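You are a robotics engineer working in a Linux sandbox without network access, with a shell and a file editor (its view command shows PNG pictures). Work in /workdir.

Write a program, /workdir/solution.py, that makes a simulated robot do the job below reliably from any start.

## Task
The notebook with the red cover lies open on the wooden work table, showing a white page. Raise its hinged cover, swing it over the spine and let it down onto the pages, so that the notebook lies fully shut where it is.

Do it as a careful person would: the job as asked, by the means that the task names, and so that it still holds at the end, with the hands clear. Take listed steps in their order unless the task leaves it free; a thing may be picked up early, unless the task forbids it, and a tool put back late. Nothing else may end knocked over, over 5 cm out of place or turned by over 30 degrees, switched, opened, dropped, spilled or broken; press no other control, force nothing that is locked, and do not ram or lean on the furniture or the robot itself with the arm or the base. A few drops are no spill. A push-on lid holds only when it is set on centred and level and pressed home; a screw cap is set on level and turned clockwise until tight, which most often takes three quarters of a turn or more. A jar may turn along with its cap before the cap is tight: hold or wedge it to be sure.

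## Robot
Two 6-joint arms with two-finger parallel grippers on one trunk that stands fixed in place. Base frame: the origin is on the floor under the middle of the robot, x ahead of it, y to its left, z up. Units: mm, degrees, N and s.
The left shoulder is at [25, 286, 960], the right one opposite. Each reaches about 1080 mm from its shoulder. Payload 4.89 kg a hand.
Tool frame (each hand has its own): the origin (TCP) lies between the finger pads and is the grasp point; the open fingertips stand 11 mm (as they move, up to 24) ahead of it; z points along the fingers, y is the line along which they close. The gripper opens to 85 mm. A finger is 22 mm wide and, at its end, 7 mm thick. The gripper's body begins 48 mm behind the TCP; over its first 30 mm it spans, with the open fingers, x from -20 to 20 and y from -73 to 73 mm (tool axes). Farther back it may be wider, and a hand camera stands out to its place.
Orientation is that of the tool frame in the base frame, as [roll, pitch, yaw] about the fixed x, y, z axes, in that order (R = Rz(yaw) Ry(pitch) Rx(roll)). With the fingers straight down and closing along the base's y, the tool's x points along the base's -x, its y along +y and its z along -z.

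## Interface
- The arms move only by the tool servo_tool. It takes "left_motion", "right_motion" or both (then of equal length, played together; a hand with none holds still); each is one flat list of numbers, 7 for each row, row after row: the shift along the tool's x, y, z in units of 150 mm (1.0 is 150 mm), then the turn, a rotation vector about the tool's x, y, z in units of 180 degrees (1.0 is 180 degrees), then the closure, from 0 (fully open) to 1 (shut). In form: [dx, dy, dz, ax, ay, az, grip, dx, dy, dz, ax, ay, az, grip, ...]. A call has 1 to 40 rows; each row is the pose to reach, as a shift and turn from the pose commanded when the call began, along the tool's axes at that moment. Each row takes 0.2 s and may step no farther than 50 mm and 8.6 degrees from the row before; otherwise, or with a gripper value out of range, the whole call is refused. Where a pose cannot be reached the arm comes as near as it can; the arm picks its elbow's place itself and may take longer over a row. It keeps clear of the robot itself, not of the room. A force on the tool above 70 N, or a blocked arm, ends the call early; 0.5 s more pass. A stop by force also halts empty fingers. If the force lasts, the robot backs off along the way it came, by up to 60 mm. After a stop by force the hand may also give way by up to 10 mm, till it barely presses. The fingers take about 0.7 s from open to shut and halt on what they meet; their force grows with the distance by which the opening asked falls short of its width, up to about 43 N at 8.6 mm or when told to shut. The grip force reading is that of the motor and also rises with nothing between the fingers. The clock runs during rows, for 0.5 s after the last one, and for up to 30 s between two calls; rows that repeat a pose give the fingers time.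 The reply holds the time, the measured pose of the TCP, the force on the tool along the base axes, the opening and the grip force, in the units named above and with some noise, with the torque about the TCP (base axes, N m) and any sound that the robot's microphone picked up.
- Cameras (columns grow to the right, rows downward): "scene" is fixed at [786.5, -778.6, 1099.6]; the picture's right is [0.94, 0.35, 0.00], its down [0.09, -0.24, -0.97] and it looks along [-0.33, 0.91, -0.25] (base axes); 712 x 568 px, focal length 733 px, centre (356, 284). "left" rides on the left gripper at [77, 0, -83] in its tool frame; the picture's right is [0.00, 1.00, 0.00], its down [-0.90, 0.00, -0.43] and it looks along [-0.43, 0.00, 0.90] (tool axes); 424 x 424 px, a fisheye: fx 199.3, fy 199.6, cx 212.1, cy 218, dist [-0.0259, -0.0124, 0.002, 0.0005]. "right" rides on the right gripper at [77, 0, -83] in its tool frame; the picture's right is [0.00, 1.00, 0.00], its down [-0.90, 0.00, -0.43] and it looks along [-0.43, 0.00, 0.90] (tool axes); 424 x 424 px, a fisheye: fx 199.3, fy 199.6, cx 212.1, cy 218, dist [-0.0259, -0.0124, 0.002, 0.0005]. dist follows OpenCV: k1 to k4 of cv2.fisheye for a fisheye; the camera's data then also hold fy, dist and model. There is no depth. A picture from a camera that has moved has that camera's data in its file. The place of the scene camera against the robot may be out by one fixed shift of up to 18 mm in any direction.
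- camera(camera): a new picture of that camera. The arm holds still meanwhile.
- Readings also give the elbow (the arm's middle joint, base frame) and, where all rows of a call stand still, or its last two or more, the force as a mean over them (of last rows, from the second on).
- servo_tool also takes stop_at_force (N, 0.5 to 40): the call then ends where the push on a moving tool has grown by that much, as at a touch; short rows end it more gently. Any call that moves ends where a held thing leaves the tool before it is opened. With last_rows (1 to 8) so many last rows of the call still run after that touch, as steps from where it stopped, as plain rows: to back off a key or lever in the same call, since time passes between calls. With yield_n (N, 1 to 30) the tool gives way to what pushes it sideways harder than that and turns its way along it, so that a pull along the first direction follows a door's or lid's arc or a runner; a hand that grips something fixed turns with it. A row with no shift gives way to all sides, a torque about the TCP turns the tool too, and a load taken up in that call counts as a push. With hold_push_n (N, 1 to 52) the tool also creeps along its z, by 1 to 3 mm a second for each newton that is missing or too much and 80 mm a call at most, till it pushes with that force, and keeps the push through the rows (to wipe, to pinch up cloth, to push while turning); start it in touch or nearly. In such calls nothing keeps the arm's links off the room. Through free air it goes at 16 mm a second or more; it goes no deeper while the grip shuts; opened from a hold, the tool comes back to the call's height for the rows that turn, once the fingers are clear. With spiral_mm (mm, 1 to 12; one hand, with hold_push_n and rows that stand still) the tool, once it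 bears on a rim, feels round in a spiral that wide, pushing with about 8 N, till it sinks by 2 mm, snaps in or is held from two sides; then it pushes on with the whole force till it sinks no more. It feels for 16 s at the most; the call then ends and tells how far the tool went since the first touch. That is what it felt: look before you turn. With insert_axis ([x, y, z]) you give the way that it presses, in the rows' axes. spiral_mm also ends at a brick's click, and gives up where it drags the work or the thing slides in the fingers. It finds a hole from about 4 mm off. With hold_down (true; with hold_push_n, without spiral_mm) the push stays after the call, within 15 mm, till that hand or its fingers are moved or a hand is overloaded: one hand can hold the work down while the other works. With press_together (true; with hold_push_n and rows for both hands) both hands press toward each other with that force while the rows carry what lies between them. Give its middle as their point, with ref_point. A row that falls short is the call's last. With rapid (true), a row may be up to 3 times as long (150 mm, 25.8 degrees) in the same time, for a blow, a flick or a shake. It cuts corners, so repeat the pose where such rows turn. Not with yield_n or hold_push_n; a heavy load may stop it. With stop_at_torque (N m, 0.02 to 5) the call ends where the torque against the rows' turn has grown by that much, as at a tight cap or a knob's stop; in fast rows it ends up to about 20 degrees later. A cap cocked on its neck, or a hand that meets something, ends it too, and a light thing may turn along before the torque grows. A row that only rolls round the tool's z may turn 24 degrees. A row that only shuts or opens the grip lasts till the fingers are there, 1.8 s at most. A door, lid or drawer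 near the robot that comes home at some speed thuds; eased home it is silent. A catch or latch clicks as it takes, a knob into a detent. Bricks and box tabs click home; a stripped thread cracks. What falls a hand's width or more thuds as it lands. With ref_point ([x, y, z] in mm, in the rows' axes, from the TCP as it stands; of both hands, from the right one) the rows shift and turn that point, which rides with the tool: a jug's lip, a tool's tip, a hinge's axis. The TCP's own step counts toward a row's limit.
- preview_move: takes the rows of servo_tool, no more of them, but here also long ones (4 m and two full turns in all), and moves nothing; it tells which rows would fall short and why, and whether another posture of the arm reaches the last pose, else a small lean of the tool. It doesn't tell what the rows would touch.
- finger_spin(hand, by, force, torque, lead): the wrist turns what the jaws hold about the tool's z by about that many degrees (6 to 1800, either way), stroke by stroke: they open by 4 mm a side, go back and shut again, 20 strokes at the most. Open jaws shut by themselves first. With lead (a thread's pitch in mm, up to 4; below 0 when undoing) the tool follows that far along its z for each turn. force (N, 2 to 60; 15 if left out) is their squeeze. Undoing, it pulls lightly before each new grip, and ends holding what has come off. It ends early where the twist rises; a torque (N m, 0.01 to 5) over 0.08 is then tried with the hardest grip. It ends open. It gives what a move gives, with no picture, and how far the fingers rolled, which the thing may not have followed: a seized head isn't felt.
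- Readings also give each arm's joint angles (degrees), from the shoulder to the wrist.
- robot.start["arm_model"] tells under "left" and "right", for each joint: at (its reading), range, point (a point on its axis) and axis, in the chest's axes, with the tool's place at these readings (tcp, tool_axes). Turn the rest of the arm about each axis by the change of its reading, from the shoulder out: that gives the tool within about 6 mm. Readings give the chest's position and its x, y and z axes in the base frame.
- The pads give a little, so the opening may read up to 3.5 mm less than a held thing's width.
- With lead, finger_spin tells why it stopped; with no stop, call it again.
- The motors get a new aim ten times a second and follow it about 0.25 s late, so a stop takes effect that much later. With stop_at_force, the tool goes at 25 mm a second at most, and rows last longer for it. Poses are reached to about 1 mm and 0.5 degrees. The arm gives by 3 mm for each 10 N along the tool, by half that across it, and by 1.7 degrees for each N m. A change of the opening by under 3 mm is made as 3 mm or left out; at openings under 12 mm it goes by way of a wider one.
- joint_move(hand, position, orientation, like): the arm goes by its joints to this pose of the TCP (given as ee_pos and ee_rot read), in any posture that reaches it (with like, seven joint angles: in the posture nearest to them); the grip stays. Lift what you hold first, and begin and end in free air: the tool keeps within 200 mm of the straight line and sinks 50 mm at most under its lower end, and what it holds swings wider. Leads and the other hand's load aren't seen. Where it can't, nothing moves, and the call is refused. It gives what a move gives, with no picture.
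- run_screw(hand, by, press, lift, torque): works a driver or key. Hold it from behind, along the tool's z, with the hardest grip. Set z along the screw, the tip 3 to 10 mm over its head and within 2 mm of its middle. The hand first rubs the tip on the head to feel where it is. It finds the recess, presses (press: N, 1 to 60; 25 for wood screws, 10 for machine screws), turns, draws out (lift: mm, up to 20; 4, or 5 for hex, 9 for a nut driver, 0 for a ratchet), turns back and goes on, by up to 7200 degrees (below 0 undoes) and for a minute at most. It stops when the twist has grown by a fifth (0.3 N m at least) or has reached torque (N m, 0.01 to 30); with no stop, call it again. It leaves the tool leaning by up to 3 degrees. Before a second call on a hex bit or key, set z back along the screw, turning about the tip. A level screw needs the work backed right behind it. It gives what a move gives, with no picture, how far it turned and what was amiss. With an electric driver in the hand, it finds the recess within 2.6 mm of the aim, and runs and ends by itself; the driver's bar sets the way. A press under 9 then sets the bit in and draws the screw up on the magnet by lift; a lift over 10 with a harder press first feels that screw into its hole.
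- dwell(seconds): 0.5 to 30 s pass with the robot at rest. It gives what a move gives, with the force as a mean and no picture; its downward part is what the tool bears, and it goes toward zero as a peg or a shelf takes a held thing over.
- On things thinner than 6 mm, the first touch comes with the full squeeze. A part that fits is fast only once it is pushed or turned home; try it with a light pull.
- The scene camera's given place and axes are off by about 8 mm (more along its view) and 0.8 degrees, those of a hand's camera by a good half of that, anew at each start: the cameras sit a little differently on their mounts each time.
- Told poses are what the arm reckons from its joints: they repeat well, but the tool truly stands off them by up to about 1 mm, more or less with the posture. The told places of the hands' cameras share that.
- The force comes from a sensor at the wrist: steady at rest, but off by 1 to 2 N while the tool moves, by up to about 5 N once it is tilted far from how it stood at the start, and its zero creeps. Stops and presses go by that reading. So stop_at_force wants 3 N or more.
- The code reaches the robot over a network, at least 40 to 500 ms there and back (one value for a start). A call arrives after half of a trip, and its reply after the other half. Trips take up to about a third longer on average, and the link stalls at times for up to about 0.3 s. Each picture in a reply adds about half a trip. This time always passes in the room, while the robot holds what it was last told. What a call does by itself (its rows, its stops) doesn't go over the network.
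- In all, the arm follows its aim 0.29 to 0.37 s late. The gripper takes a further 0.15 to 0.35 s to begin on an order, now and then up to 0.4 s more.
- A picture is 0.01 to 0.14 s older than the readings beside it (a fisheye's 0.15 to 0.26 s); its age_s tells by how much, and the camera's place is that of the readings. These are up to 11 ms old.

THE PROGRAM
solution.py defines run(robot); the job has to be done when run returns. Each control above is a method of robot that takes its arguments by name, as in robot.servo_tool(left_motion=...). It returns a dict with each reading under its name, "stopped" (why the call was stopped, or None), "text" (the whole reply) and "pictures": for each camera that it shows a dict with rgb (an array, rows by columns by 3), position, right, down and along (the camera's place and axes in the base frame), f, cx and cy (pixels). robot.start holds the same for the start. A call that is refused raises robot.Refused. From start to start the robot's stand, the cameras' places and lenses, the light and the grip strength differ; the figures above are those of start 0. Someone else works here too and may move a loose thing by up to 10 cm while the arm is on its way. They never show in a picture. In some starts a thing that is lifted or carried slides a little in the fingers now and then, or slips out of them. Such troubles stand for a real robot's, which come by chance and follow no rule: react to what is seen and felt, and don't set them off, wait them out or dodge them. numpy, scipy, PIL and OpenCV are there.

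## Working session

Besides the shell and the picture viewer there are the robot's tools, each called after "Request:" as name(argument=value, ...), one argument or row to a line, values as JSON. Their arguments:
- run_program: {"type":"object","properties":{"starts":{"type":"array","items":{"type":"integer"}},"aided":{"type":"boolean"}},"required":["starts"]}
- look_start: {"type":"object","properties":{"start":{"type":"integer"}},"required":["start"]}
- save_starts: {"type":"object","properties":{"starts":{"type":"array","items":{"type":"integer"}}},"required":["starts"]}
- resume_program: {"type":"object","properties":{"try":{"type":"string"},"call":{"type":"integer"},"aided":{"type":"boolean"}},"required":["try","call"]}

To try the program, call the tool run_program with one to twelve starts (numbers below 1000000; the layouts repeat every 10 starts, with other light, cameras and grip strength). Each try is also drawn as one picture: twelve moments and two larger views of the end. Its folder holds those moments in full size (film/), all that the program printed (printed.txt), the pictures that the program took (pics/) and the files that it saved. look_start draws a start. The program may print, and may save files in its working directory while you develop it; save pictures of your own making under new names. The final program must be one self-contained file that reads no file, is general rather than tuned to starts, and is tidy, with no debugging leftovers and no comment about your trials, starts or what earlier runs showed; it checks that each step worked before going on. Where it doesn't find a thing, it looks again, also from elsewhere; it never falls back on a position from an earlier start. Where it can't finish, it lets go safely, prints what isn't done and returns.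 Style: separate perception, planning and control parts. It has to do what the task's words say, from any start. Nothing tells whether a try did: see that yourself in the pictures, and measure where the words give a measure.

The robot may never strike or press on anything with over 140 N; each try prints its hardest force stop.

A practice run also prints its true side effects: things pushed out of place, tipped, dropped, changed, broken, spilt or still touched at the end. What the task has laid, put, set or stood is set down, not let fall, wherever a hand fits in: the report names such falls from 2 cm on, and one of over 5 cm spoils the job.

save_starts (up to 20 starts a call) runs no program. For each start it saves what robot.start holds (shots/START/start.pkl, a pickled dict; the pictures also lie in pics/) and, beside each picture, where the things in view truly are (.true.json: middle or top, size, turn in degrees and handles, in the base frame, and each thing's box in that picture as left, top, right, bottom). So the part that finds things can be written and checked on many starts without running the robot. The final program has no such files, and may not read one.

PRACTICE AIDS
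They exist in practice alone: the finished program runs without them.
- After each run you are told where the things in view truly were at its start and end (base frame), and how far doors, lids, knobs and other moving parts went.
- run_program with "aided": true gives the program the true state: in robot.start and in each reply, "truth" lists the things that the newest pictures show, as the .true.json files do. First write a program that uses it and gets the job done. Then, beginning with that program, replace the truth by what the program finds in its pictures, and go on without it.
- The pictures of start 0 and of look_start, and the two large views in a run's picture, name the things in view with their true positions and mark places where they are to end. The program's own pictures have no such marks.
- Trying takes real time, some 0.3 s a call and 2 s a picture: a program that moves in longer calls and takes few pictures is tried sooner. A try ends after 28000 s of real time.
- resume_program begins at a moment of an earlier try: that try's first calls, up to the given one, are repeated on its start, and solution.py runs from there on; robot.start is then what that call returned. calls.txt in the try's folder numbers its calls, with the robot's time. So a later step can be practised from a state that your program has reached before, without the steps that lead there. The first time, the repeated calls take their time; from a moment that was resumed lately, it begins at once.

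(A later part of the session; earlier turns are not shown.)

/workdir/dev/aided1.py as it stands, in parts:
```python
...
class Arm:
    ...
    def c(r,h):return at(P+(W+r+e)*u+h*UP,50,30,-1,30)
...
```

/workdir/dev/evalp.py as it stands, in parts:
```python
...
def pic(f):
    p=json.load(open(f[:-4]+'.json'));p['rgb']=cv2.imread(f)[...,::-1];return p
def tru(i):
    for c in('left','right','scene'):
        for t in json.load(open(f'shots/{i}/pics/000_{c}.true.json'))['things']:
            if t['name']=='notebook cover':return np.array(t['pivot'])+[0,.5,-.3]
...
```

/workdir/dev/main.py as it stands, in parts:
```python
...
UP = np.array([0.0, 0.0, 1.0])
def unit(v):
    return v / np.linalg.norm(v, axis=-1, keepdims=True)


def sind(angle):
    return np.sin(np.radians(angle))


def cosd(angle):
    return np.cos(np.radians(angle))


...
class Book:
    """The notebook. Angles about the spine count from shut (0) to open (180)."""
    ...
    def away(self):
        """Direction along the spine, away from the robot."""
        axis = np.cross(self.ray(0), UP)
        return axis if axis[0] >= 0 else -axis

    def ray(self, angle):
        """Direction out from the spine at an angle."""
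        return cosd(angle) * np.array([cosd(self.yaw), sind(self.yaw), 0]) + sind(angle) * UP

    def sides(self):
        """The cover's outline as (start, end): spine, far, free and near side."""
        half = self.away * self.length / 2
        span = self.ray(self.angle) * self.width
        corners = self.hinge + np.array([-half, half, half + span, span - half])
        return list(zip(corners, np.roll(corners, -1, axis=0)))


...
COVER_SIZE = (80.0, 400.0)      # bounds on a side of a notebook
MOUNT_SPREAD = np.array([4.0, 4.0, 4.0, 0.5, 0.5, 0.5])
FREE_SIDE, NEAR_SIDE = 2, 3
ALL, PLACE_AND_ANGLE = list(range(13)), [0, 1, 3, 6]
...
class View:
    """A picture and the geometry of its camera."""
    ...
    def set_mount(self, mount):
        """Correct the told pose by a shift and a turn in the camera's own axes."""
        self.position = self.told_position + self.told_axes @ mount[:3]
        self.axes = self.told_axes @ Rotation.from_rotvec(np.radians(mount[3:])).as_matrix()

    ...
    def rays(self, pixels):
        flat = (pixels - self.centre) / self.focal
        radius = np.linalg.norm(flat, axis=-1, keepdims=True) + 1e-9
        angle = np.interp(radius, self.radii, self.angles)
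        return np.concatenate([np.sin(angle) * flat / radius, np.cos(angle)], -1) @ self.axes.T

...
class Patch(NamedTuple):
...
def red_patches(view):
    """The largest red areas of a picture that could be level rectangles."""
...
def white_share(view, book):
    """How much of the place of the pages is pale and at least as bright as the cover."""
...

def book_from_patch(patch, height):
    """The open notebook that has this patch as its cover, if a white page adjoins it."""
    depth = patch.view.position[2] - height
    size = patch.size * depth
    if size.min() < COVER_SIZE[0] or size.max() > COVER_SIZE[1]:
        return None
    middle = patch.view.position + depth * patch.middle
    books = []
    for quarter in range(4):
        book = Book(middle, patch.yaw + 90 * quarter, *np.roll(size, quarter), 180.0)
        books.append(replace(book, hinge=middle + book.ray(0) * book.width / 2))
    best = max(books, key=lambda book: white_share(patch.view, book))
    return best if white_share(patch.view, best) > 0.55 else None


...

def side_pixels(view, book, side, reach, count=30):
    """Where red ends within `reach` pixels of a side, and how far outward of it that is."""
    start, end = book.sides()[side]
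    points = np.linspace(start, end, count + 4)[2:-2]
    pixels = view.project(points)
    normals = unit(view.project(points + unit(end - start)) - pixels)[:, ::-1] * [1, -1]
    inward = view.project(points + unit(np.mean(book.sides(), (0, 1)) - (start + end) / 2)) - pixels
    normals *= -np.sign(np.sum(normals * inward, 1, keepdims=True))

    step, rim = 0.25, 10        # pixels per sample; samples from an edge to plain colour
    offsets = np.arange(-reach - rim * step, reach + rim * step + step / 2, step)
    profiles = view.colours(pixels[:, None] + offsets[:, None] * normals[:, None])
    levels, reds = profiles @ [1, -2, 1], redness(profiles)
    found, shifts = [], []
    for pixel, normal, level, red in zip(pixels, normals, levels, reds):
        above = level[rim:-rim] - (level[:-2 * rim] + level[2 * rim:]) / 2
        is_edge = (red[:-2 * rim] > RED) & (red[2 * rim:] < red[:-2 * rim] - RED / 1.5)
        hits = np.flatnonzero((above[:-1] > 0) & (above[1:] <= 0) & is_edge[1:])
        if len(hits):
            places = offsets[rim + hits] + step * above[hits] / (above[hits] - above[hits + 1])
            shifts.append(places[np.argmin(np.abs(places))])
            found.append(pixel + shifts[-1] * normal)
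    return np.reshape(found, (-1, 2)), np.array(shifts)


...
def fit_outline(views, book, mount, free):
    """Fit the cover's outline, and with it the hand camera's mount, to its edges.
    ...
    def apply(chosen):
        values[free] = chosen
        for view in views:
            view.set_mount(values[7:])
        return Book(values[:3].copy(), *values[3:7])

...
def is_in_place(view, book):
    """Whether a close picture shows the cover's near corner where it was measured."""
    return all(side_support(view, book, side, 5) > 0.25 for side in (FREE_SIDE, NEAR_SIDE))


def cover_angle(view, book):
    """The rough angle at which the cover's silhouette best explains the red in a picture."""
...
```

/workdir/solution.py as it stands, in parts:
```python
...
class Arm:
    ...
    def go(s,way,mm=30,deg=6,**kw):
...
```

```bash
cd /workdir; cat > dev/cal.py <<'E'
import sys;sys.path.insert(0,'dev')
from evalp import *
from scipy.optimize import least_squares
from scipy.spatial.transform import Rotation as Rot
for i in range(12):
    fs=sorted(glob.glob(f'runs/004_start{i}/pics/*_right.png'));T=tru(i)
    P=[pic(f) for f in fs];V=[M.View(p) for p in P[:4]]
    s=pickle.load(open(f'shots/{i}/start.pkl','rb'))
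    R=Rot.from_euler('xyz',s['right_ee_rot'],degrees=True)
    b=M.Book(T,90,165,205,178);x=np.zeros(7);f0=V[0].focal.copy()
    def ap(x):
        for v in V:v.set_mount(x[:6]);v.focal=f0*(1+x[6]/100)
    def res(x,E):
        ap(x);S=b.sides()
        return np.concatenate([200*v.rays(p)@M.unit(np.cross(*(S[k]-v.position))) for v,k,p in E])
    for reach in (16,8,3):
        ap(x);E=[(v,k,M.side_pixels(v,b,k,reach)[0]) for v in V for k in range(4)]
        x=least_squares(res,x,args=(E,),loss='soft_l1',f_scale=reach/8).x
    r=res(x,E)
    print(i,P[0]['f'],P[0]['fy'],P[0]['cx'],P[0]['cy'],P[0]['dist'],R.inv().apply(np.array(P[0]['position'])-s['right_ee_pos']),'fit',x,'mad %.2f'%np.median(abs(r)))
E
python3 dev/cal.py
```

```text
0 199.3 199.6 212.1 218.0 [-0.0259, -0.0124, 0.002, 0.0005] [ 76.8  -0.8 -83. ] fit [ 1.4 -3.6 -2.3 -0.3 -0.1  0.   0. ] mad 0.19
1 199.3 199.6 212.1 218.0 [-0.0259, -0.0124, 0.002, 0.0005] [ 75.8   0.5 -82.9] fit [-0.  -3.1 -2.7 -0.4  0.1  0.2  0.2] mad 0.21
2 199.3 199.6 212.1 218.0 [-0.0259, -0.0124, 0.002, 0.0005] [ 75.5  -0.5 -82.8] fit [ 2.2  3.  12.6 -0.1  0.6  0.7  0.5] mad 0.20
3 199.3 199.6 212.1 218.0 [-0.0259, -0.0124, 0.002, 0.0005] [ 77.6  -0.8 -83.2] fit [ 2.6  1.9  1.7 -0.3  0.2  0.2  0.4] mad 0.17
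4 199.3 199.6 212.1 218.0 [-0.0259, -0.0124, 0.002, 0.0005] [ 78.3  -0.8 -83.1] fit [-1.3 -0.3  2.6 -0.6  0.6 -0.1  0.5] mad 0.19
5 199.3 199.6 212.1 218.0 [-0.0259, -0.0124, 0.002, 0.0005] [ 77.7  -0.3 -83.2] fit [-3.1 -1.7 -7.4 -0.5  0.2  0.   0.4] mad 0.16
6 199.3 199.6 212.1 218.0 [-0.0259, -0.0124, 0.002, 0.0005] [ 78.    0.7 -83. ] fit [ 0.9 -1.  13.7 -0.1  0.8 -0.1  0.6] mad 0.19
7 199.3 199.6 212.1 218.0 [-0.0259, -0.0124, 0.002, 0.0005] [ 77.6  -1.2 -82.8] fit [-2.7 -0.6  5.  -0.4  0.5  0.1  0.5] mad 0.16
8 199.3 199.6 212.1 218.0 [-0.0259, -0.0124, 0.002, 0.0005] [ 77.5  -0.7 -82.8] fit [ 6.1 -2.2 -2.  -0.8  0.3 -0.1  0.4] mad 0.17
9 199.3 199.6 212.1 218.0 [-0.0259, -0.0124, 0.002, 0.0005] [ 77.6  -0.1 -83.2] fit [-1.7  1.7  1.6 -0.   0.5 -0.1  0.3] mad 0.17
10 199.3 199.6 212.1 218.0 [-0.0259, -0.0124, 0.002, 0.0005] [ 76.2   0.8 -82.7] fit [-1.9 -2.   2.  -0.4  0.2 -0.2  0.9] mad 0.18
11 199.3 199.6 212.1 218.0 [-0.0259, -0.0124, 0.002, 0.0005] [ 77.3  -1.  -83.1] fit [ 0.  -0.5  6.8 -0.4  0.2 -0.2  0.7] mad 0.16
```

```bash
cd /workdir; python3 - <<'E'
s=open('dev/main.py').read()
s=s.replace("MOUNT_SPREAD = np.array([4.0, 4.0, 4.0, 0.5, 0.5, 0.5])","MOUNT_SPREAD = np.array([4.0, 4.0, 10.0, 0.6, 0.6, 0.6])")
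a=s.index("def book_from_patch");b=s.index("def side_pixels")
s=s[:a]+'''def book_from_patch(patch, height, views):
    """The open notebook with this patch as its cover, if all views have a page beside it."""
    depth = patch.view.position[2] - height
    size = patch.size * depth
    if size.min() < COVER_SIZE[0] or size.max() > COVER_SIZE[1]:
        return None
    middle = patch.view.position + depth * patch.middle
    books = []
    for quarter in range(4):
        book = Book(middle, patch.yaw + 90 * quarter, *np.roll(size, quarter), 180.0)
        books.append(replace(book, hinge=middle + book.ray(0) * book.width / 2))
    shares = [min(white_share(view, book) for view in views) for book in books]
    return books[np.argmax(shares)] if max(shares) > 0.4 else None


def find_open_book(views):
    """A rough notebook from the two pictures that agree best on it, or None."""
    found = []
    for first, second in combinations(map(red_patches, views), 2):
        for a, b in product(first, second):
            if unit(a.middle) @ unit(b.middle) > cosd(10):
                continue
            rays, base = np.column_stack([a.middle, -b.middle]), b.view.position - a.view.position
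            depths = np.linalg.lstsq(rays, base, rcond=None)[0]
            misfit = (np.linalg.norm(rays @ depths - base)
                      + np.abs(np.sort(a.size) * depths[0] - np.sort(b.size) * depths[1]).mean())
            if misfit < 45:
                book = book_from_patch(a, a.view.position[2] - depths[0], (a.view, b.view))
                found += [(misfit, book)] if book else []
    return min(found, key=lambda item: item[0])[1] if found else None


'''+s[b:]
s+='''

# ------------------------------------------------------------------- planning

FULL_GAP = 85.0
FINGER_HALF_WIDTH, FINGER_THICKNESS = 11.0, 7.0
HOLD_INSET = 27.0               # of the fingers from the cover's near corner
ENTRY_PITCH, ENTRY_GAP = 145.0, 30.0
NARROW_GAP = 14.0               # keeps the cover from flopping as it passes upright
LAST_ANGLE, LAST_DEPTH = 8.0, 20.0
RAISED, OVER_SPINE = 124.0, 44.0
FINGERS_DOWN = Rotation.from_euler("xyz", [180, 0, 180], degrees=True)

# How far the cover's edge lies up the finger as it is picked up: deep where the
# cover overhangs the table, else only as far as fits between cover and table.
ENTRY_DEPTHS = (27.0, 7.0)


class Pose(NamedTuple):
    position: np.ndarray
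    rotation: Rotation
    gap: float


class Landing(NamedTuple):
    """How the hand stands as it lets the cover down. Steeper ones reach farther."""
    pitch: float
    lean: float

    @property
    def gap(self):
        return LAST_DEPTH * np.tan(np.radians(self.pitch - LAST_ANGLE)) + 13


LANDINGS = (Landing(50, 30), Landing(55, 38), Landing(65, 42))


def tip_lead(gap):
    """How far the fingertips stand ahead of the TCP at an opening."""
    return min(24.0, np.sqrt(57.1 ** 2 - (gap / 2 - 4.9) ** 2) - 32)


def hand_rotation(book, pitch, lean):
    """Fingers pointing at the spine from the angle `pitch`, wrist leaning to the robot."""
    x, z = -book.away, -book.ray(pitch)
    return (Rotation.from_matrix(np.column_stack([x, np.cross(z, x), z]))
            * Rotation.from_euler("y", -lean, degrees=True))


def finger_pose(book, offset, pitch, lean, gap, side):
    """The pose that puts a fingertip's leading corner at `offset` from the spine.

    `side` is +1 for the finger that lifts the cover and -1 for the one that lowers it.
    """
    rotation = hand_rotation(book, pitch, lean)
    corner = book.hinge - (book.length / 2 - HOLD_INSET) * book.away + offset
    return Pose(corner - rotation.apply([FINGER_HALF_WIDTH, 0, tip_lead(gap)])
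                - side * gap / 2 * book.ray(pitch + 90), rotation, gap)


def view_pose(book, out, distance, pitch=90, lean=0):
    """A pose that looks at the place `out` widths from the spine toward the pages."""
    rotation = hand_rotation(book, pitch, lean)
    target = book.hinge + out * book.width * book.ray(0)
    return Pose(target - rotation.apply([35, 0, distance]), rotation, FULL_GAP)


def survey_poses(book):
    """Views that differ in place and tilt enough to fix both the cover and the camera."""
    return [view_pose(book, 0.1, 170), view_pose(book, -0.1, 160, 62, 25),
            view_pose(book, -1.1, 170), view_pose(book, -0.5, 150, 120)]


def lookout_poses(hand):
    """Places from which to search the table."""
    y = 1 if hand == "left" else -1
    return [Pose(np.array([ahead, y * aside, 1150.0]), FINGERS_DOWN, FULL_GAP)
            for ahead, aside in ((600, 200), (750, 300), (500, 450))]


def parking_pose(hand):
    return Pose(np.array([400.0, 560.0 if hand == "left" else -560.0, 1150.0]), FINGERS_DOWN, FULL_GAP)


def hover_pose(book):
    """Above and outside the cover's free edge, with a close view of it."""
    offset = book.width * book.ray(book.angle) - 30 * book.ray(0) + 50 * UP
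    return finger_pose(book, offset, 120, 0, ENTRY_GAP, 1)


def entry_path(book, depth):
    """Down outside the free edge, then level until one finger lies under it."""
    edge = book.width * book.ray(book.angle)
    under = edge - depth * book.ray(ENTRY_PITCH) - 0.1 * depth * UP
    outside = edge - 15 * book.ray(0)
    offsets = (outside + 15 * UP, outside + (under - edge)[2] * UP, under)
    return [finger_pose(book, offset, ENTRY_PITCH, 0, ENTRY_GAP, 1) for offset in offsets]


def arc_path(book, start, end, landing, entry_depth):
    """Carry the cover from one angle to another, its edge resting on a finger."""
    poses = []
    for angle in np.linspace(start, end, int(abs(end - start) / 3.5) + 2):
        pitch = np.interp(angle, [10, 40, 72, 120, 150, 176],
                          [landing.pitch, landing.pitch + 2, 72, 120, 140, ENTRY_PITCH])
        depth = np.interp(angle, [LAST_ANGLE, 50, 120, 150], [LAST_DEPTH, 27, 27, entry_depth])
        gap = np.interp(angle, [50, 65, 135, 170], [landing.gap, NARROW_GAP, NARROW_GAP, ENTRY_GAP])
        lean = np.interp(angle, [60, 140], [landing.lean, 0])
        side = np.interp(angle, [75, 105], [-1, 1])
        offset = book.width * book.ray(angle) - depth * book.ray(pitch)
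        poses.append(finger_pose(book, offset, pitch, lean, gap, side))
    return poses


def let_down_path(book, landing, gap):
    """Lower the cover, then slide out from under it and down past the pages' edge."""
    pitch, lean = landing
    offsets = [book.width * book.ray(angle) - np.interp(angle, [LAST_ANGLE, 50], [LAST_DEPTH, 27])
               * book.ray(np.interp(angle, [10, 40], [pitch, pitch + 2]))
               for angle in np.linspace(OVER_SPINE, LAST_ANGLE, 16)[1:]]
    heel_out, heel_down = FINGER_THICKNESS * sind(pitch), FINGER_THICKNESS * cosd(pitch)
    knots = [-heel_out - 6, -heel_out - 2.5, -2.5, -1.5]
    for out in np.concatenate([np.arange(knots[0], 2, 0.8), [4, 7, 12]]):
        height = np.interp(out, knots, [heel_down + 1.5, heel_down + 0.5, 0.5, 0])
        offsets.append((book.width + out) * book.ray(0) + height * UP)
    return [finger_pose(book, offset, pitch, lean, gap, -1) for offset in offsets]


def withdrawal_path(book, landing, gap):
    """Out and up from beside the pages."""
    return [finger_pose(book, (book.width + out) * book.ray(0) + height * UP, *landing, gap, -1)
            for out, height in ((22, 10), (22, 70))]


def press_pose(book, height):
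    """Shut fingertips at a height over the outer half of the shut cover."""
    rotation = hand_rotation(book, 90, 15)
    tips = book.hinge + 0.7 * book.width * book.ray(0) - 0.1 * book.length * book.away + height * UP
    return Pose(tips - rotation.apply([FINGER_HALF_WIDTH, 0, tip_lead(0)]), rotation, 0.0)


# -------------------------------------------------------------------- control

ATTEMPTS = 4
SHUT_WITHIN = 1.5               # degrees, as measured from pictures


class Setback(Exception):
    """A step did not work; the hand is clear of the notebook again."""


class Arm:
    """Moves one hand through poses in the base frame and looks through its camera."""

    def __init__(self, robot, hand):
        self.robot, self.hand = robot, hand
        self.reading = robot.start
        self.gap = FULL_GAP
        self.mount = np.zeros(6)

    @property
    def pose(self):
        return Pose(np.array(self.reading[f"{self.hand}_ee_pos"], float),
                    Rotation.from_euler("xyz", self.reading[f"{self.hand}_ee_rot"], degrees=True),
                    self.gap)

    @property
    def opening(self):
        return self.reading[f"{self.hand}_gripper_width"]

    def _motion(self, poses):
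        here, numbers = self.pose, []
        back = here.rotation.inv()
        for pose in poses:
            numbers += [*back.apply(pose.position - here.position) / 150,
                        *(back * pose.rotation).as_rotvec() / np.pi,
                        np.clip(1 - pose.gap / FULL_GAP, 0, 1)]
        return {f"{self.hand}_motion": [float(number) for number in numbers]}

    def _rows(self, path, step):
        rows = []
        for a, b in zip([self.pose, *path], path):
            shift, turn = b.position - a.position, (a.rotation.inv() * b.rotation).as_rotvec()
            count = int(max(np.linalg.norm(shift) / step, np.degrees(np.linalg.norm(turn)) / 7)) + 1
            rows += [Pose(a.position + t * shift, a.rotation * Rotation.from_rotvec(t * turn),
                          a.gap + t * (b.gap - a.gap)) for t in np.arange(1, count + 1) / count]
        return rows

    def can_reach(self, path):
        return "fall short" not in self.robot.preview_move(**self._motion(path))["text"]

    def move(self, path, step=40.0, **options):
        """Follow a path by `step` mm a row at most. True if the hand got to its end."""
        rows = self._rows(path, step)
        for first in range(0, len(rows), 40):
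            batch = rows[first:first + 40]
            self.reading = self.robot.servo_tool(**self._motion(batch), **options)
            self.gap = batch[-1].gap
            if self.reading["stopped"]:
                return False
        return np.linalg.norm(self.pose.position - path[-1].position) < 6

    def rise(self, height):
        here = self.pose
        self.move([here._replace(position=here.position + height * UP)])

    def look(self, pose=None):
        if pose:
            self.move([pose])
        self.reading = self.robot.dwell(seconds=0.5)
        return View(self.robot.camera(camera=self.hand)["pictures"][self.hand], self.mount)


def search(robot, arms):
    """Find the open notebook roughly, looking from further places if need be."""
    book = find_open_book([View(picture) for picture in robot.start["pictures"].values()])
    for poses in zip(*(lookout_poses(arm.hand) for arm in arms)):
        if book:
            break
        views = [arm.look(pose) for arm, pose in zip(arms, poses)]
        book = find_open_book(views + [View(robot.camera(camera="scene")["pictures"]["scene"])])
    return book


def measure(arm, book):
    """Measure the open notebook closely, following it if it is moved meanwhile."""
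    for _ in range(3):
        views = [arm.look(pose) for pose in survey_poses(book)]
        rough = find_open_book(views)
        fit = rough and fit_outline(views, rough, arm.mount, ALL)
        if fit:
            book, arm.mount = fit
            return book
        latest = (book_from_patch(patch, book.hinge[2], views[-1:]) for patch in red_patches(views[-1]))
        book = next(filter(None, latest), rough or book)
    return None


def choose_landing(arm, book):
    """The flattest landing for which the whole swing is within reach, with a margin."""
    farther = replace(book, hinge=book.hinge + 10 * (book.ray(0) + book.away))
    for landing in LANDINGS:
        path = (entry_path(book, ENTRY_DEPTHS[0])
                + arc_path(book, book.angle, OVER_SPINE, landing, ENTRY_DEPTHS[0])[::3]
                + let_down_path(farther, landing, landing.gap)[::5]
                + withdrawal_path(farther, landing, landing.gap))
        if arm.can_reach(path):
            return landing
    raise Setback("the cover's swing is out of reach")


def get_under_cover(arm, book):
    """Put one finger under the cover's free edge. Returns how deep it got."""
    if not is_in_place(arm.look(hover_pose(book)), book):
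        raise Setback("the notebook is not where it was measured")
    for depth in ENTRY_DEPTHS:
        above, outside, under = entry_path(book, depth)
        if arm.move([above], step=20) and arm.move([outside, under], step=4, stop_at_force=6):
            return depth
        here = arm.pose.position
        clear = here + ((outside.position - here) @ book.ray(0)) * book.ray(0)
        arm.move([outside._replace(position=clear + UP), above], step=10)
    arm.move([hover_pose(book)])
    raise Setback("no finger got under the cover")


def swing_over(arm, book, landing, depth):
    """Raise the cover and swing it over the spine, or else lay it back and let go."""
    reached = book.angle
    for goal in (RAISED, OVER_SPINE):
        path = arc_path(book, reached, goal, landing, depth)
        arrived = arm.move(path, step=20)
        seen = cover_angle(arm.look(), book)
        if arrived and seen < goal + 30:
            reached = goal
            continue
        whole = arc_path(book, book.angle, goal, landing, depth)
        nearest = np.argmin([np.linalg.norm(p.position - arm.pose.position) for p in whole])
        arm.move(whole[nearest::-1] + entry_path(book, depth)[::-1] + [hover_pose(book)], step=20)
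        raise Setback("the cover did not come along with the hand")


def let_down(arm, book, landing):
    """Ease the cover onto the pages and take the hand away."""
    path = let_down_path(book, landing, arm.opening)
    arm.move([pose._replace(gap=arm.gap) for pose in path], step=20)
    arm.move(withdrawal_path(book, landing, arm.gap), step=20)


def inspect(arm, book):
    """Measure the cover where it lies on the pages, or return None if it is not there."""
    views = [arm.look(view_pose(book, 0.6, 130, 62, 25)), arm.look(view_pose(book, 0.5, 170))]
    fit = fit_outline(views, replace(book, angle=0.0), arm.mount, PLACE_AND_ANGLE)
    return fit and fit[0]


def press_shut(arm, book):
    """Press the cover lightly flat and confirm that it stays so with the hand away."""
    for _ in range(3):
        if cover_angle(arm.look(view_pose(book, 0.5, 170)), book) > 30:
            raise Setback("the cover is not over the pages")
        arm.move([press_pose(book, 60)])
        arm.move([press_pose(book, 14)], step=12)
        arm.move([press_pose(book, -5)], step=1.5, stop_at_force=4)
        arm.move([press_pose(book, 60)], step=20)
        seen = inspect(arm, book)
        if seen and abs(seen.angle) < SHUT_WITHIN:
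            return seen
        book = seen or book
    raise Setback("the cover was not seen to lie flat")


def shut_notebook(robot):
    """Do the job. Returns what is not done, or None."""
    left, right = arms = Arm(robot, "left"), Arm(robot, "right")
    book = search(robot, arms)
    if not book:
        return "no open red notebook was found"
    arm, idle = (right, left) if book.ray(0)[1] > 0 else (left, right)
    if not idle.move([parking_pose(idle.hand)]):
        return "the idle arm could not be moved out of the way"

    problem = "the open notebook could not be measured"
    for _ in range(ATTEMPTS):
        book = measure(arm, book)
        if not book:
            break
        try:
            landing = choose_landing(arm, book)
            depth = get_under_cover(arm, book)
            swing_over(arm, book, landing, depth)
            let_down(arm, book, landing)
            press_shut(arm, book)
            return None
        except Setback as setback:
            problem = str(setback)
            print(f"Setback: {problem}.")
    return problem


def run(robot):
    try:
        problem = shut_notebook(robot)
    except robot.Refused as refusal:
        problem = f"a move was refused ({refusal})"
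    print(f"Not done: the notebook is not known to be shut; {problem}." if problem
          else "Done: the notebook lies shut.")
'''
open('dev/main.py','w').write(s)
E
cat > dev/trace.py <<'E'

# ---- development trace
import sys as _sys
np.set_printoptions(precision=1,suppress=True,linewidth=200)
_log=open('trace.txt','w')
def _p(*a): print(*a,file=_log,flush=True)
def _sb(b): return b and f"{b.hinge} yaw {b.yaw%360:.2f} W {b.width:.1f} L {b.length:.1f} ang {b.angle:.2f}"
_move=Arm.move
def _m(self,path,step=40.,**o):
    ok=_move(self,path,step,**o);r=self.reading
    tr={x['name']:x for x in r.get('truth') or []};c=tr.get('notebook cover')
    _p('  move',_sys._getframe(1).f_code.co_name,ok,'t',r['t'],'err',self.pose.position-path[-1].position,'F',r[self.hand+'_wrist_force'],'w',self.opening,'J',r[self.hand+'_joint angles'],r.get('heard'),(r['stopped'] or '')[:40],c and (c['now'],c['pivot']))
    if r.get('heard'):print('heard',r['heard'],_sys._getframe(1).f_code.co_name)
    return ok
Arm.move=_m
def _wrap(name,fmt):
    f=globals()[name]
    def g(*a,**k):
        r=f(*a,**k);_p(name,fmt(r));return r
    globals()[name]=g
_wrap('find_open_book',_sb);_wrap('fit_outline',lambda r:r and (_sb(r[0]),r[1]));_wrap('cover_angle',str);_wrap('choose_landing',str);_wrap('get_under_cover',str);_wrap('is_in_place',str)
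E
cat dev/main.py dev/trace.py > solution.py; python3 dev/evalp.py | head -20; rm -f trace.txt
```

```text
0 [ 1.5 -3.5  4.3] yaw 90.17 W 165.5 L 209.8 ang 180.00
1 [ 4.1  1.2 -3.2] yaw 89.89 W 167.0 L 214.1 ang 180.00
2 [-2.4 -4.3  2.9] yaw 90.39 W 170.6 L 216.3 ang 180.00
3 [-1.3 -3.6 -0.4] yaw 90.08 W 166.9 L 212.1 ang 180.00
4 [-3.  -5.   4.8] yaw 89.42 W 166.7 L 212.0 ang 180.00
5 [-3.3 -3.   3.9] yaw 89.90 W 164.3 L 206.2 ang 180.00
6 [ 0.4 -1.6  3.5] yaw 89.83 W 169.5 L 215.2 ang 180.00
7 [-4.3 -2.8  8.5] yaw 90.50 W 165.0 L 210.4 ang 180.00
8 [ -2.  -11.6   3.2] yaw 89.49 W 163.6 L 209.5 ang 180.00
9 [-0.9 -4.8  5.6] yaw 89.86 W 164.3 L 209.5 ang 180.00
10 [-1.8  1.4  4.1] yaw 89.63 W 167.7 L 209.1 ang 180.00
11 [-4.6 -2.7 10.3] yaw 89.69 W 165.2 L 209.8 ang 180.00
12 [ 19.5  18.7 -25.3] yaw 90.06 W 169.2 L 223.7 ang 180.00
13 [ 4.  -6.3 -0.8] yaw 89.66 W 162.8 L 207.6 ang 180.00
14 [-3.3 -5.   5. ] yaw 89.94 W 165.0 L 207.0 ang 180.00
15 [ -1.9   7.5 -12.9] yaw 89.53 W 178.0 L 220.6 ang 180.00
16 [ 5.1 -0.3  5.3] yaw 89.98 W 168.6 L 211.9 ang 180.00
17 [ 3.7  4.  -6.2] yaw 88.90 W 170.2 L 217.0 ang 180.00
18 [ 1.8  7.5 -7. ] yaw 90.25 W 178.0 L 208.1 ang 180.00
19 [ 6.2 -0.2 -7. ] yaw 89.97 W 166.9 L 213.2 ang 180.00
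```

Request:
run_program(
  starts=[12,13,14,2,6,7],
)

```text
start 12: the program ran to its end; ended at 78 s after 40 calls; force stops 0; side effects: none; picture: runs/006_start12/film.png
truly, at the start (base frame, mm): notebook cover middle [710.0, -95.0, 729.0], turned to 178.0 degrees (shut 0.0, open 178.0); fresh tissue middle [879.0, 250.0, 721.0], its own corners [[831.0, 305.0, 721.0], [820.0, 206.0, 720.0], [923.0, 195.0, 720.0], [932.0, 294.0, 720.0]], 100% lying open; spoon middle [890.0, 365.0, 729.0], turned 6.0 degrees; notebook middle [710.0, 70.0, 723.0], turned 90.0 degrees
truly, at the end (base frame, mm): notebook cover middle [710.0, 70.0, 726.0], turned to -0.0 degrees (shut 0.0, open 178.0); notebook middle [710.0, 70.0, 723.0], turned 90.0 degrees; tape label middle [780.0, -102.0, 722.0], turned -99.0 degrees; tape label middle [812.0, -102.0, 723.0], turned -86.0 degrees; tape label middle [844.0, -102.0, 722.0], turned -79.0 degrees; fresh tissue middle [879.0, 250.0, 721.0], its own corners [[831.0, 305.0, 721.0], [820.0, 206.0, 720.0], [923.0, 195.0, 720.0], [932.0, 294.0, 720.0]], 100% lying open; tongs middle [965.0, -25.0, 735.0], turned 4.0 degrees; marker pen middle [1040.0, 40.0, 729.0], turned -15.0 degrees; tin lid middle [1045.0, 250.0, 769.0], turned -50.0 degrees; empty tin middle [1045.0, 250.0, 747.0], turned -50.0 degrees; spoon middle [890.0, 365.0, 729.0], turned 6.0 degrees; tin lid middle [1112.0, 175.0, 769.0], turned -10.0 degrees; empty tin middle [1112.0, 175.0, 747.0], turned -10.0 degrees
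truly, parts that move: notebook cover turns from 0 (shut) to 178 (open) degrees: 178 at the start, -0 to 178 on the way, -0 at the end
heard thud let_down
Done: the notebook lies shut.

start 13: the program ran to its end; ended at 80 s after 40 calls; force stops 0; side effects: none; picture: runs/006_start13/film.png
truly, at the start (base frame, mm): notebook cover middle [660.0, -145.0, 729.0], turned to 178.0 degrees (shut 0.0, open 178.0); notebook middle [660.0, 20.0, 723.0], turned 90.0 degrees; tape label middle [794.0, -152.0, 722.0], turned -79.0 degrees
truly, at the end (base frame, mm): notebook cover middle [660.0, 20.0, 726.0], turned to -0.0 degrees (shut 0.0, open 178.0); notebook middle [660.0, 20.0, 723.0], turned 90.0 degrees; tape label middle [730.0, -152.0, 722.0], turned -99.0 degrees; tape label middle [762.0, -152.0, 723.0], turned -86.0 degrees; tape label middle [794.0, -152.0, 722.0], turned -79.0 degrees; fresh tissue middle [829.0, 200.0, 721.0], its own corners [[781.0, 255.0, 721.0], [770.0, 156.0, 720.0], [873.0, 145.0, 720.0], [882.0, 245.0, 720.0]], 100% lying open; tongs middle [915.0, -75.0, 735.0], turned 4.0 degrees; marker pen middle [990.0, -10.0, 729.0], turned -15.0 degrees; tin lid middle [995.0, 200.0, 769.0], turned -50.0 degrees; empty tin middle [995.0, 200.0, 747.0], turned -50.0 degrees; spoon middle [840.0, 315.0, 729.0], turned 6.0 degrees; tin lid middle [1062.0, 125.0, 769.0], turned -10.0 degrees; empty tin middle [1062.0, 125.0, 747.0], turned -10.0 degrees
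truly, parts that move: notebook cover turns from 0 (shut) to 178 (open) degrees: 178 at the start, -0 to 178 on the way, -0 at the end
heard thud let_down
Done: the notebook lies shut.

start 14: the program ran to its end; ended at 74 s after 40 calls; force stops 0; side effects: none; picture: runs/006_start14/film.png
truly, at the start (base frame, mm): notebook cover middle [710.0, -145.0, 729.0], turned to 178.0 degrees (shut 0.0, open 178.0); notebook middle [710.0, 20.0, 723.0], turned 90.0 degrees; fresh tissue middle [879.0, 200.0, 721.0], its own corners [[831.0, 255.0, 721.0], [820.0, 156.0, 720.0], [923.0, 145.0, 720.0], [932.0, 244.0, 720.0]], 100% lying open; tape label middle [844.0, -152.0, 722.0], turned -79.0 degrees
truly, at the end (base frame, mm): notebook cover middle [710.0, 20.0, 726.0], turned to -0.0 degrees (shut 0.0, open 178.0); notebook middle [710.0, 20.0, 723.0], turned 90.0 degrees; tape label middle [780.0, -152.0, 722.0], turned -99.0 degrees; tape label middle [812.0, -152.0, 723.0], turned -86.0 degrees; tape label middle [844.0, -152.0, 722.0], turned -79.0 degrees; fresh tissue middle [879.0, 200.0, 721.0], its own corners [[831.0, 255.0, 721.0], [820.0, 156.0, 720.0], [923.0, 145.0, 720.0], [932.0, 244.0, 720.0]], 100% lying open; tongs middle [965.0, -75.0, 735.0], turned 4.0 degrees; marker pen middle [1040.0, -10.0, 729.0], turned -15.0 degrees; tin lid middle [1045.0, 200.0, 769.0], turned -50.0 degrees; empty tin middle [1045.0, 200.0, 747.0], turned -50.0 degrees; spoon middle [890.0, 315.0, 729.0], turned 6.0 degrees; tin lid middle [1112.0, 125.0, 769.0], turned -10.0 degrees; empty tin middle [1112.0, 125.0, 747.0], turned -10.0 degrees
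truly, parts that move: notebook cover turns from 0 (shut) to 178 (open) degrees: 178 at the start, -0 to 178 on the way, -0 at the end
Done: the notebook lies shut.

start 2: the program ran to its end; ended at 69 s after 40 calls; force stops 0; side effects: none; picture: runs/006_start2/film.png
truly, at the start (base frame, mm): notebook cover middle [710.0, -95.0, 729.0], turned to 178.0 degrees (shut 0.0, open 178.0); notebook middle [710.0, 70.0, 723.0], turned 90.0 degrees
truly, at the end (base frame, mm): notebook cover middle [710.0, 70.0, 726.0], turned to -0.0 degrees (shut 0.0, open 178.0); notebook middle [710.0, 70.0, 723.0], turned 90.0 degrees; tape label middle [780.0, -102.0, 722.0], turned -99.0 degrees; tape label middle [812.0, -102.0, 723.0], turned -86.0 degrees; tape label middle [844.0, -102.0, 722.0], turned -79.0 degrees; fresh tissue middle [879.0, 250.0, 721.0], its own corners [[831.0, 305.0, 721.0], [820.0, 206.0, 720.0], [923.0, 195.0, 720.0], [932.0, 294.0, 720.0]], 100% lying open; tongs middle [965.0, -25.0, 735.0], turned 4.0 degrees; marker pen middle [1040.0, 40.0, 729.0], turned -15.0 degrees; tin lid middle [1045.0, 250.0, 769.0], turned -50.0 degrees; empty tin middle [1045.0, 250.0, 747.0], turned -50.0 degrees; spoon middle [890.0, 365.0, 729.0], turned 6.0 degrees; tin lid middle [1112.0, 175.0, 769.0], turned -10.0 degrees; empty tin middle [1112.0, 175.0, 747.0], turned -10.0 degrees
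truly, parts that move: notebook cover turns from 0 (shut) to 178 (open) degrees: 178 at the start, -0 to 178 on the way, -0 at the end
heard thud let_down
Done: the notebook lies shut.

start 6: the program ran to its end; ended at 75 s after 40 calls; force stops 0; side effects: none; picture: runs/006_start6/film.png
truly, at the start (base frame, mm): notebook cover middle [660.0, -145.0, 729.0], turned to 178.0 degrees (shut 0.0, open 178.0); notebook middle [660.0, 20.0, 723.0], turned 90.0 degrees
truly, at the end (base frame, mm): notebook cover middle [660.0, 20.0, 726.0], turned to -0.0 degrees (shut 0.0, open 178.0); notebook middle [660.0, 20.0, 723.0], turned 90.0 degrees; tape label middle [730.0, -152.0, 722.0], turned -99.0 degrees; tape label middle [762.0, -152.0, 723.0], turned -86.0 degrees; tape label middle [794.0, -152.0, 722.0], turned -79.0 degrees; fresh tissue middle [829.0, 200.0, 721.0], its own corners [[781.0, 255.0, 721.0], [770.0, 156.0, 720.0], [873.0, 145.0, 720.0], [882.0, 244.0, 720.0]], 100% lying open; tongs middle [915.0, -75.0, 735.0], turned 4.0 degrees; marker pen middle [990.0, -10.0, 729.0], turned -15.0 degrees; tin lid middle [995.0, 200.0, 769.0], turned -50.0 degrees; empty tin middle [995.0, 200.0, 747.0], turned -50.0 degrees; spoon middle [840.0, 315.0, 729.0], turned 6.0 degrees; tin lid middle [1062.0, 125.0, 769.0], turned -10.0 degrees; empty tin middle [1062.0, 125.0, 747.0], turned -10.0 degrees
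truly, parts that move: notebook cover turns from 0 (shut) to 178 (open) degrees: 178 at the start, -0 to 178 on the way, -0 at the end
heard thud let_down
Done: the notebook lies shut.

start 7: the program ran to its end; ended at 63 s after 40 calls; force stops 0; side effects: none; picture: runs/006_start7/film.png
truly, at the start (base frame, mm): notebook cover middle [710.0, -145.0, 729.0], turned to 178.0 degrees (shut 0.0, open 178.0); notebook middle [710.0, 20.0, 723.0], turned 90.0 degrees
truly, at the end (base frame, mm): notebook cover middle [710.0, 20.0, 726.0], turned to -0.0 degrees (shut 0.0, open 178.0); notebook middle [710.0, 20.0, 723.0], turned 90.0 degrees; tape label middle [780.0, -152.0, 722.0], turned -99.0 degrees; tape label middle [812.0, -152.0, 723.0], turned -86.0 degrees; tape label middle [844.0, -152.0, 722.0], turned -79.0 degrees; tongs middle [965.0, -75.0, 735.0], turned 4.0 degrees; fresh tissue middle [879.0, 200.0, 721.0], its own corners [[831.0, 255.0, 721.0], [820.0, 156.0, 720.0], [923.0, 145.0, 720.0], [932.0, 245.0, 720.0]], 100% lying open; marker pen middle [1040.0, -10.0, 729.0], turned -15.0 degrees; tin lid middle [1045.0, 200.0, 769.0], turned -50.0 degrees; empty tin middle [1045.0, 200.0, 747.0], turned -50.0 degrees; spoon middle [890.0, 315.0, 729.0], turned 6.0 degrees; tin lid middle [1112.0, 125.0, 769.0], turned -10.0 degrees; empty tin middle [1112.0, 125.0, 747.0], turned -10.0 degrees
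truly, parts that move: notebook cover turns from 0 (shut) to 178 (open) degrees: 178 at the start, -0 to 178 on the way, -0 at the end
Done: the notebook lies shut.
```

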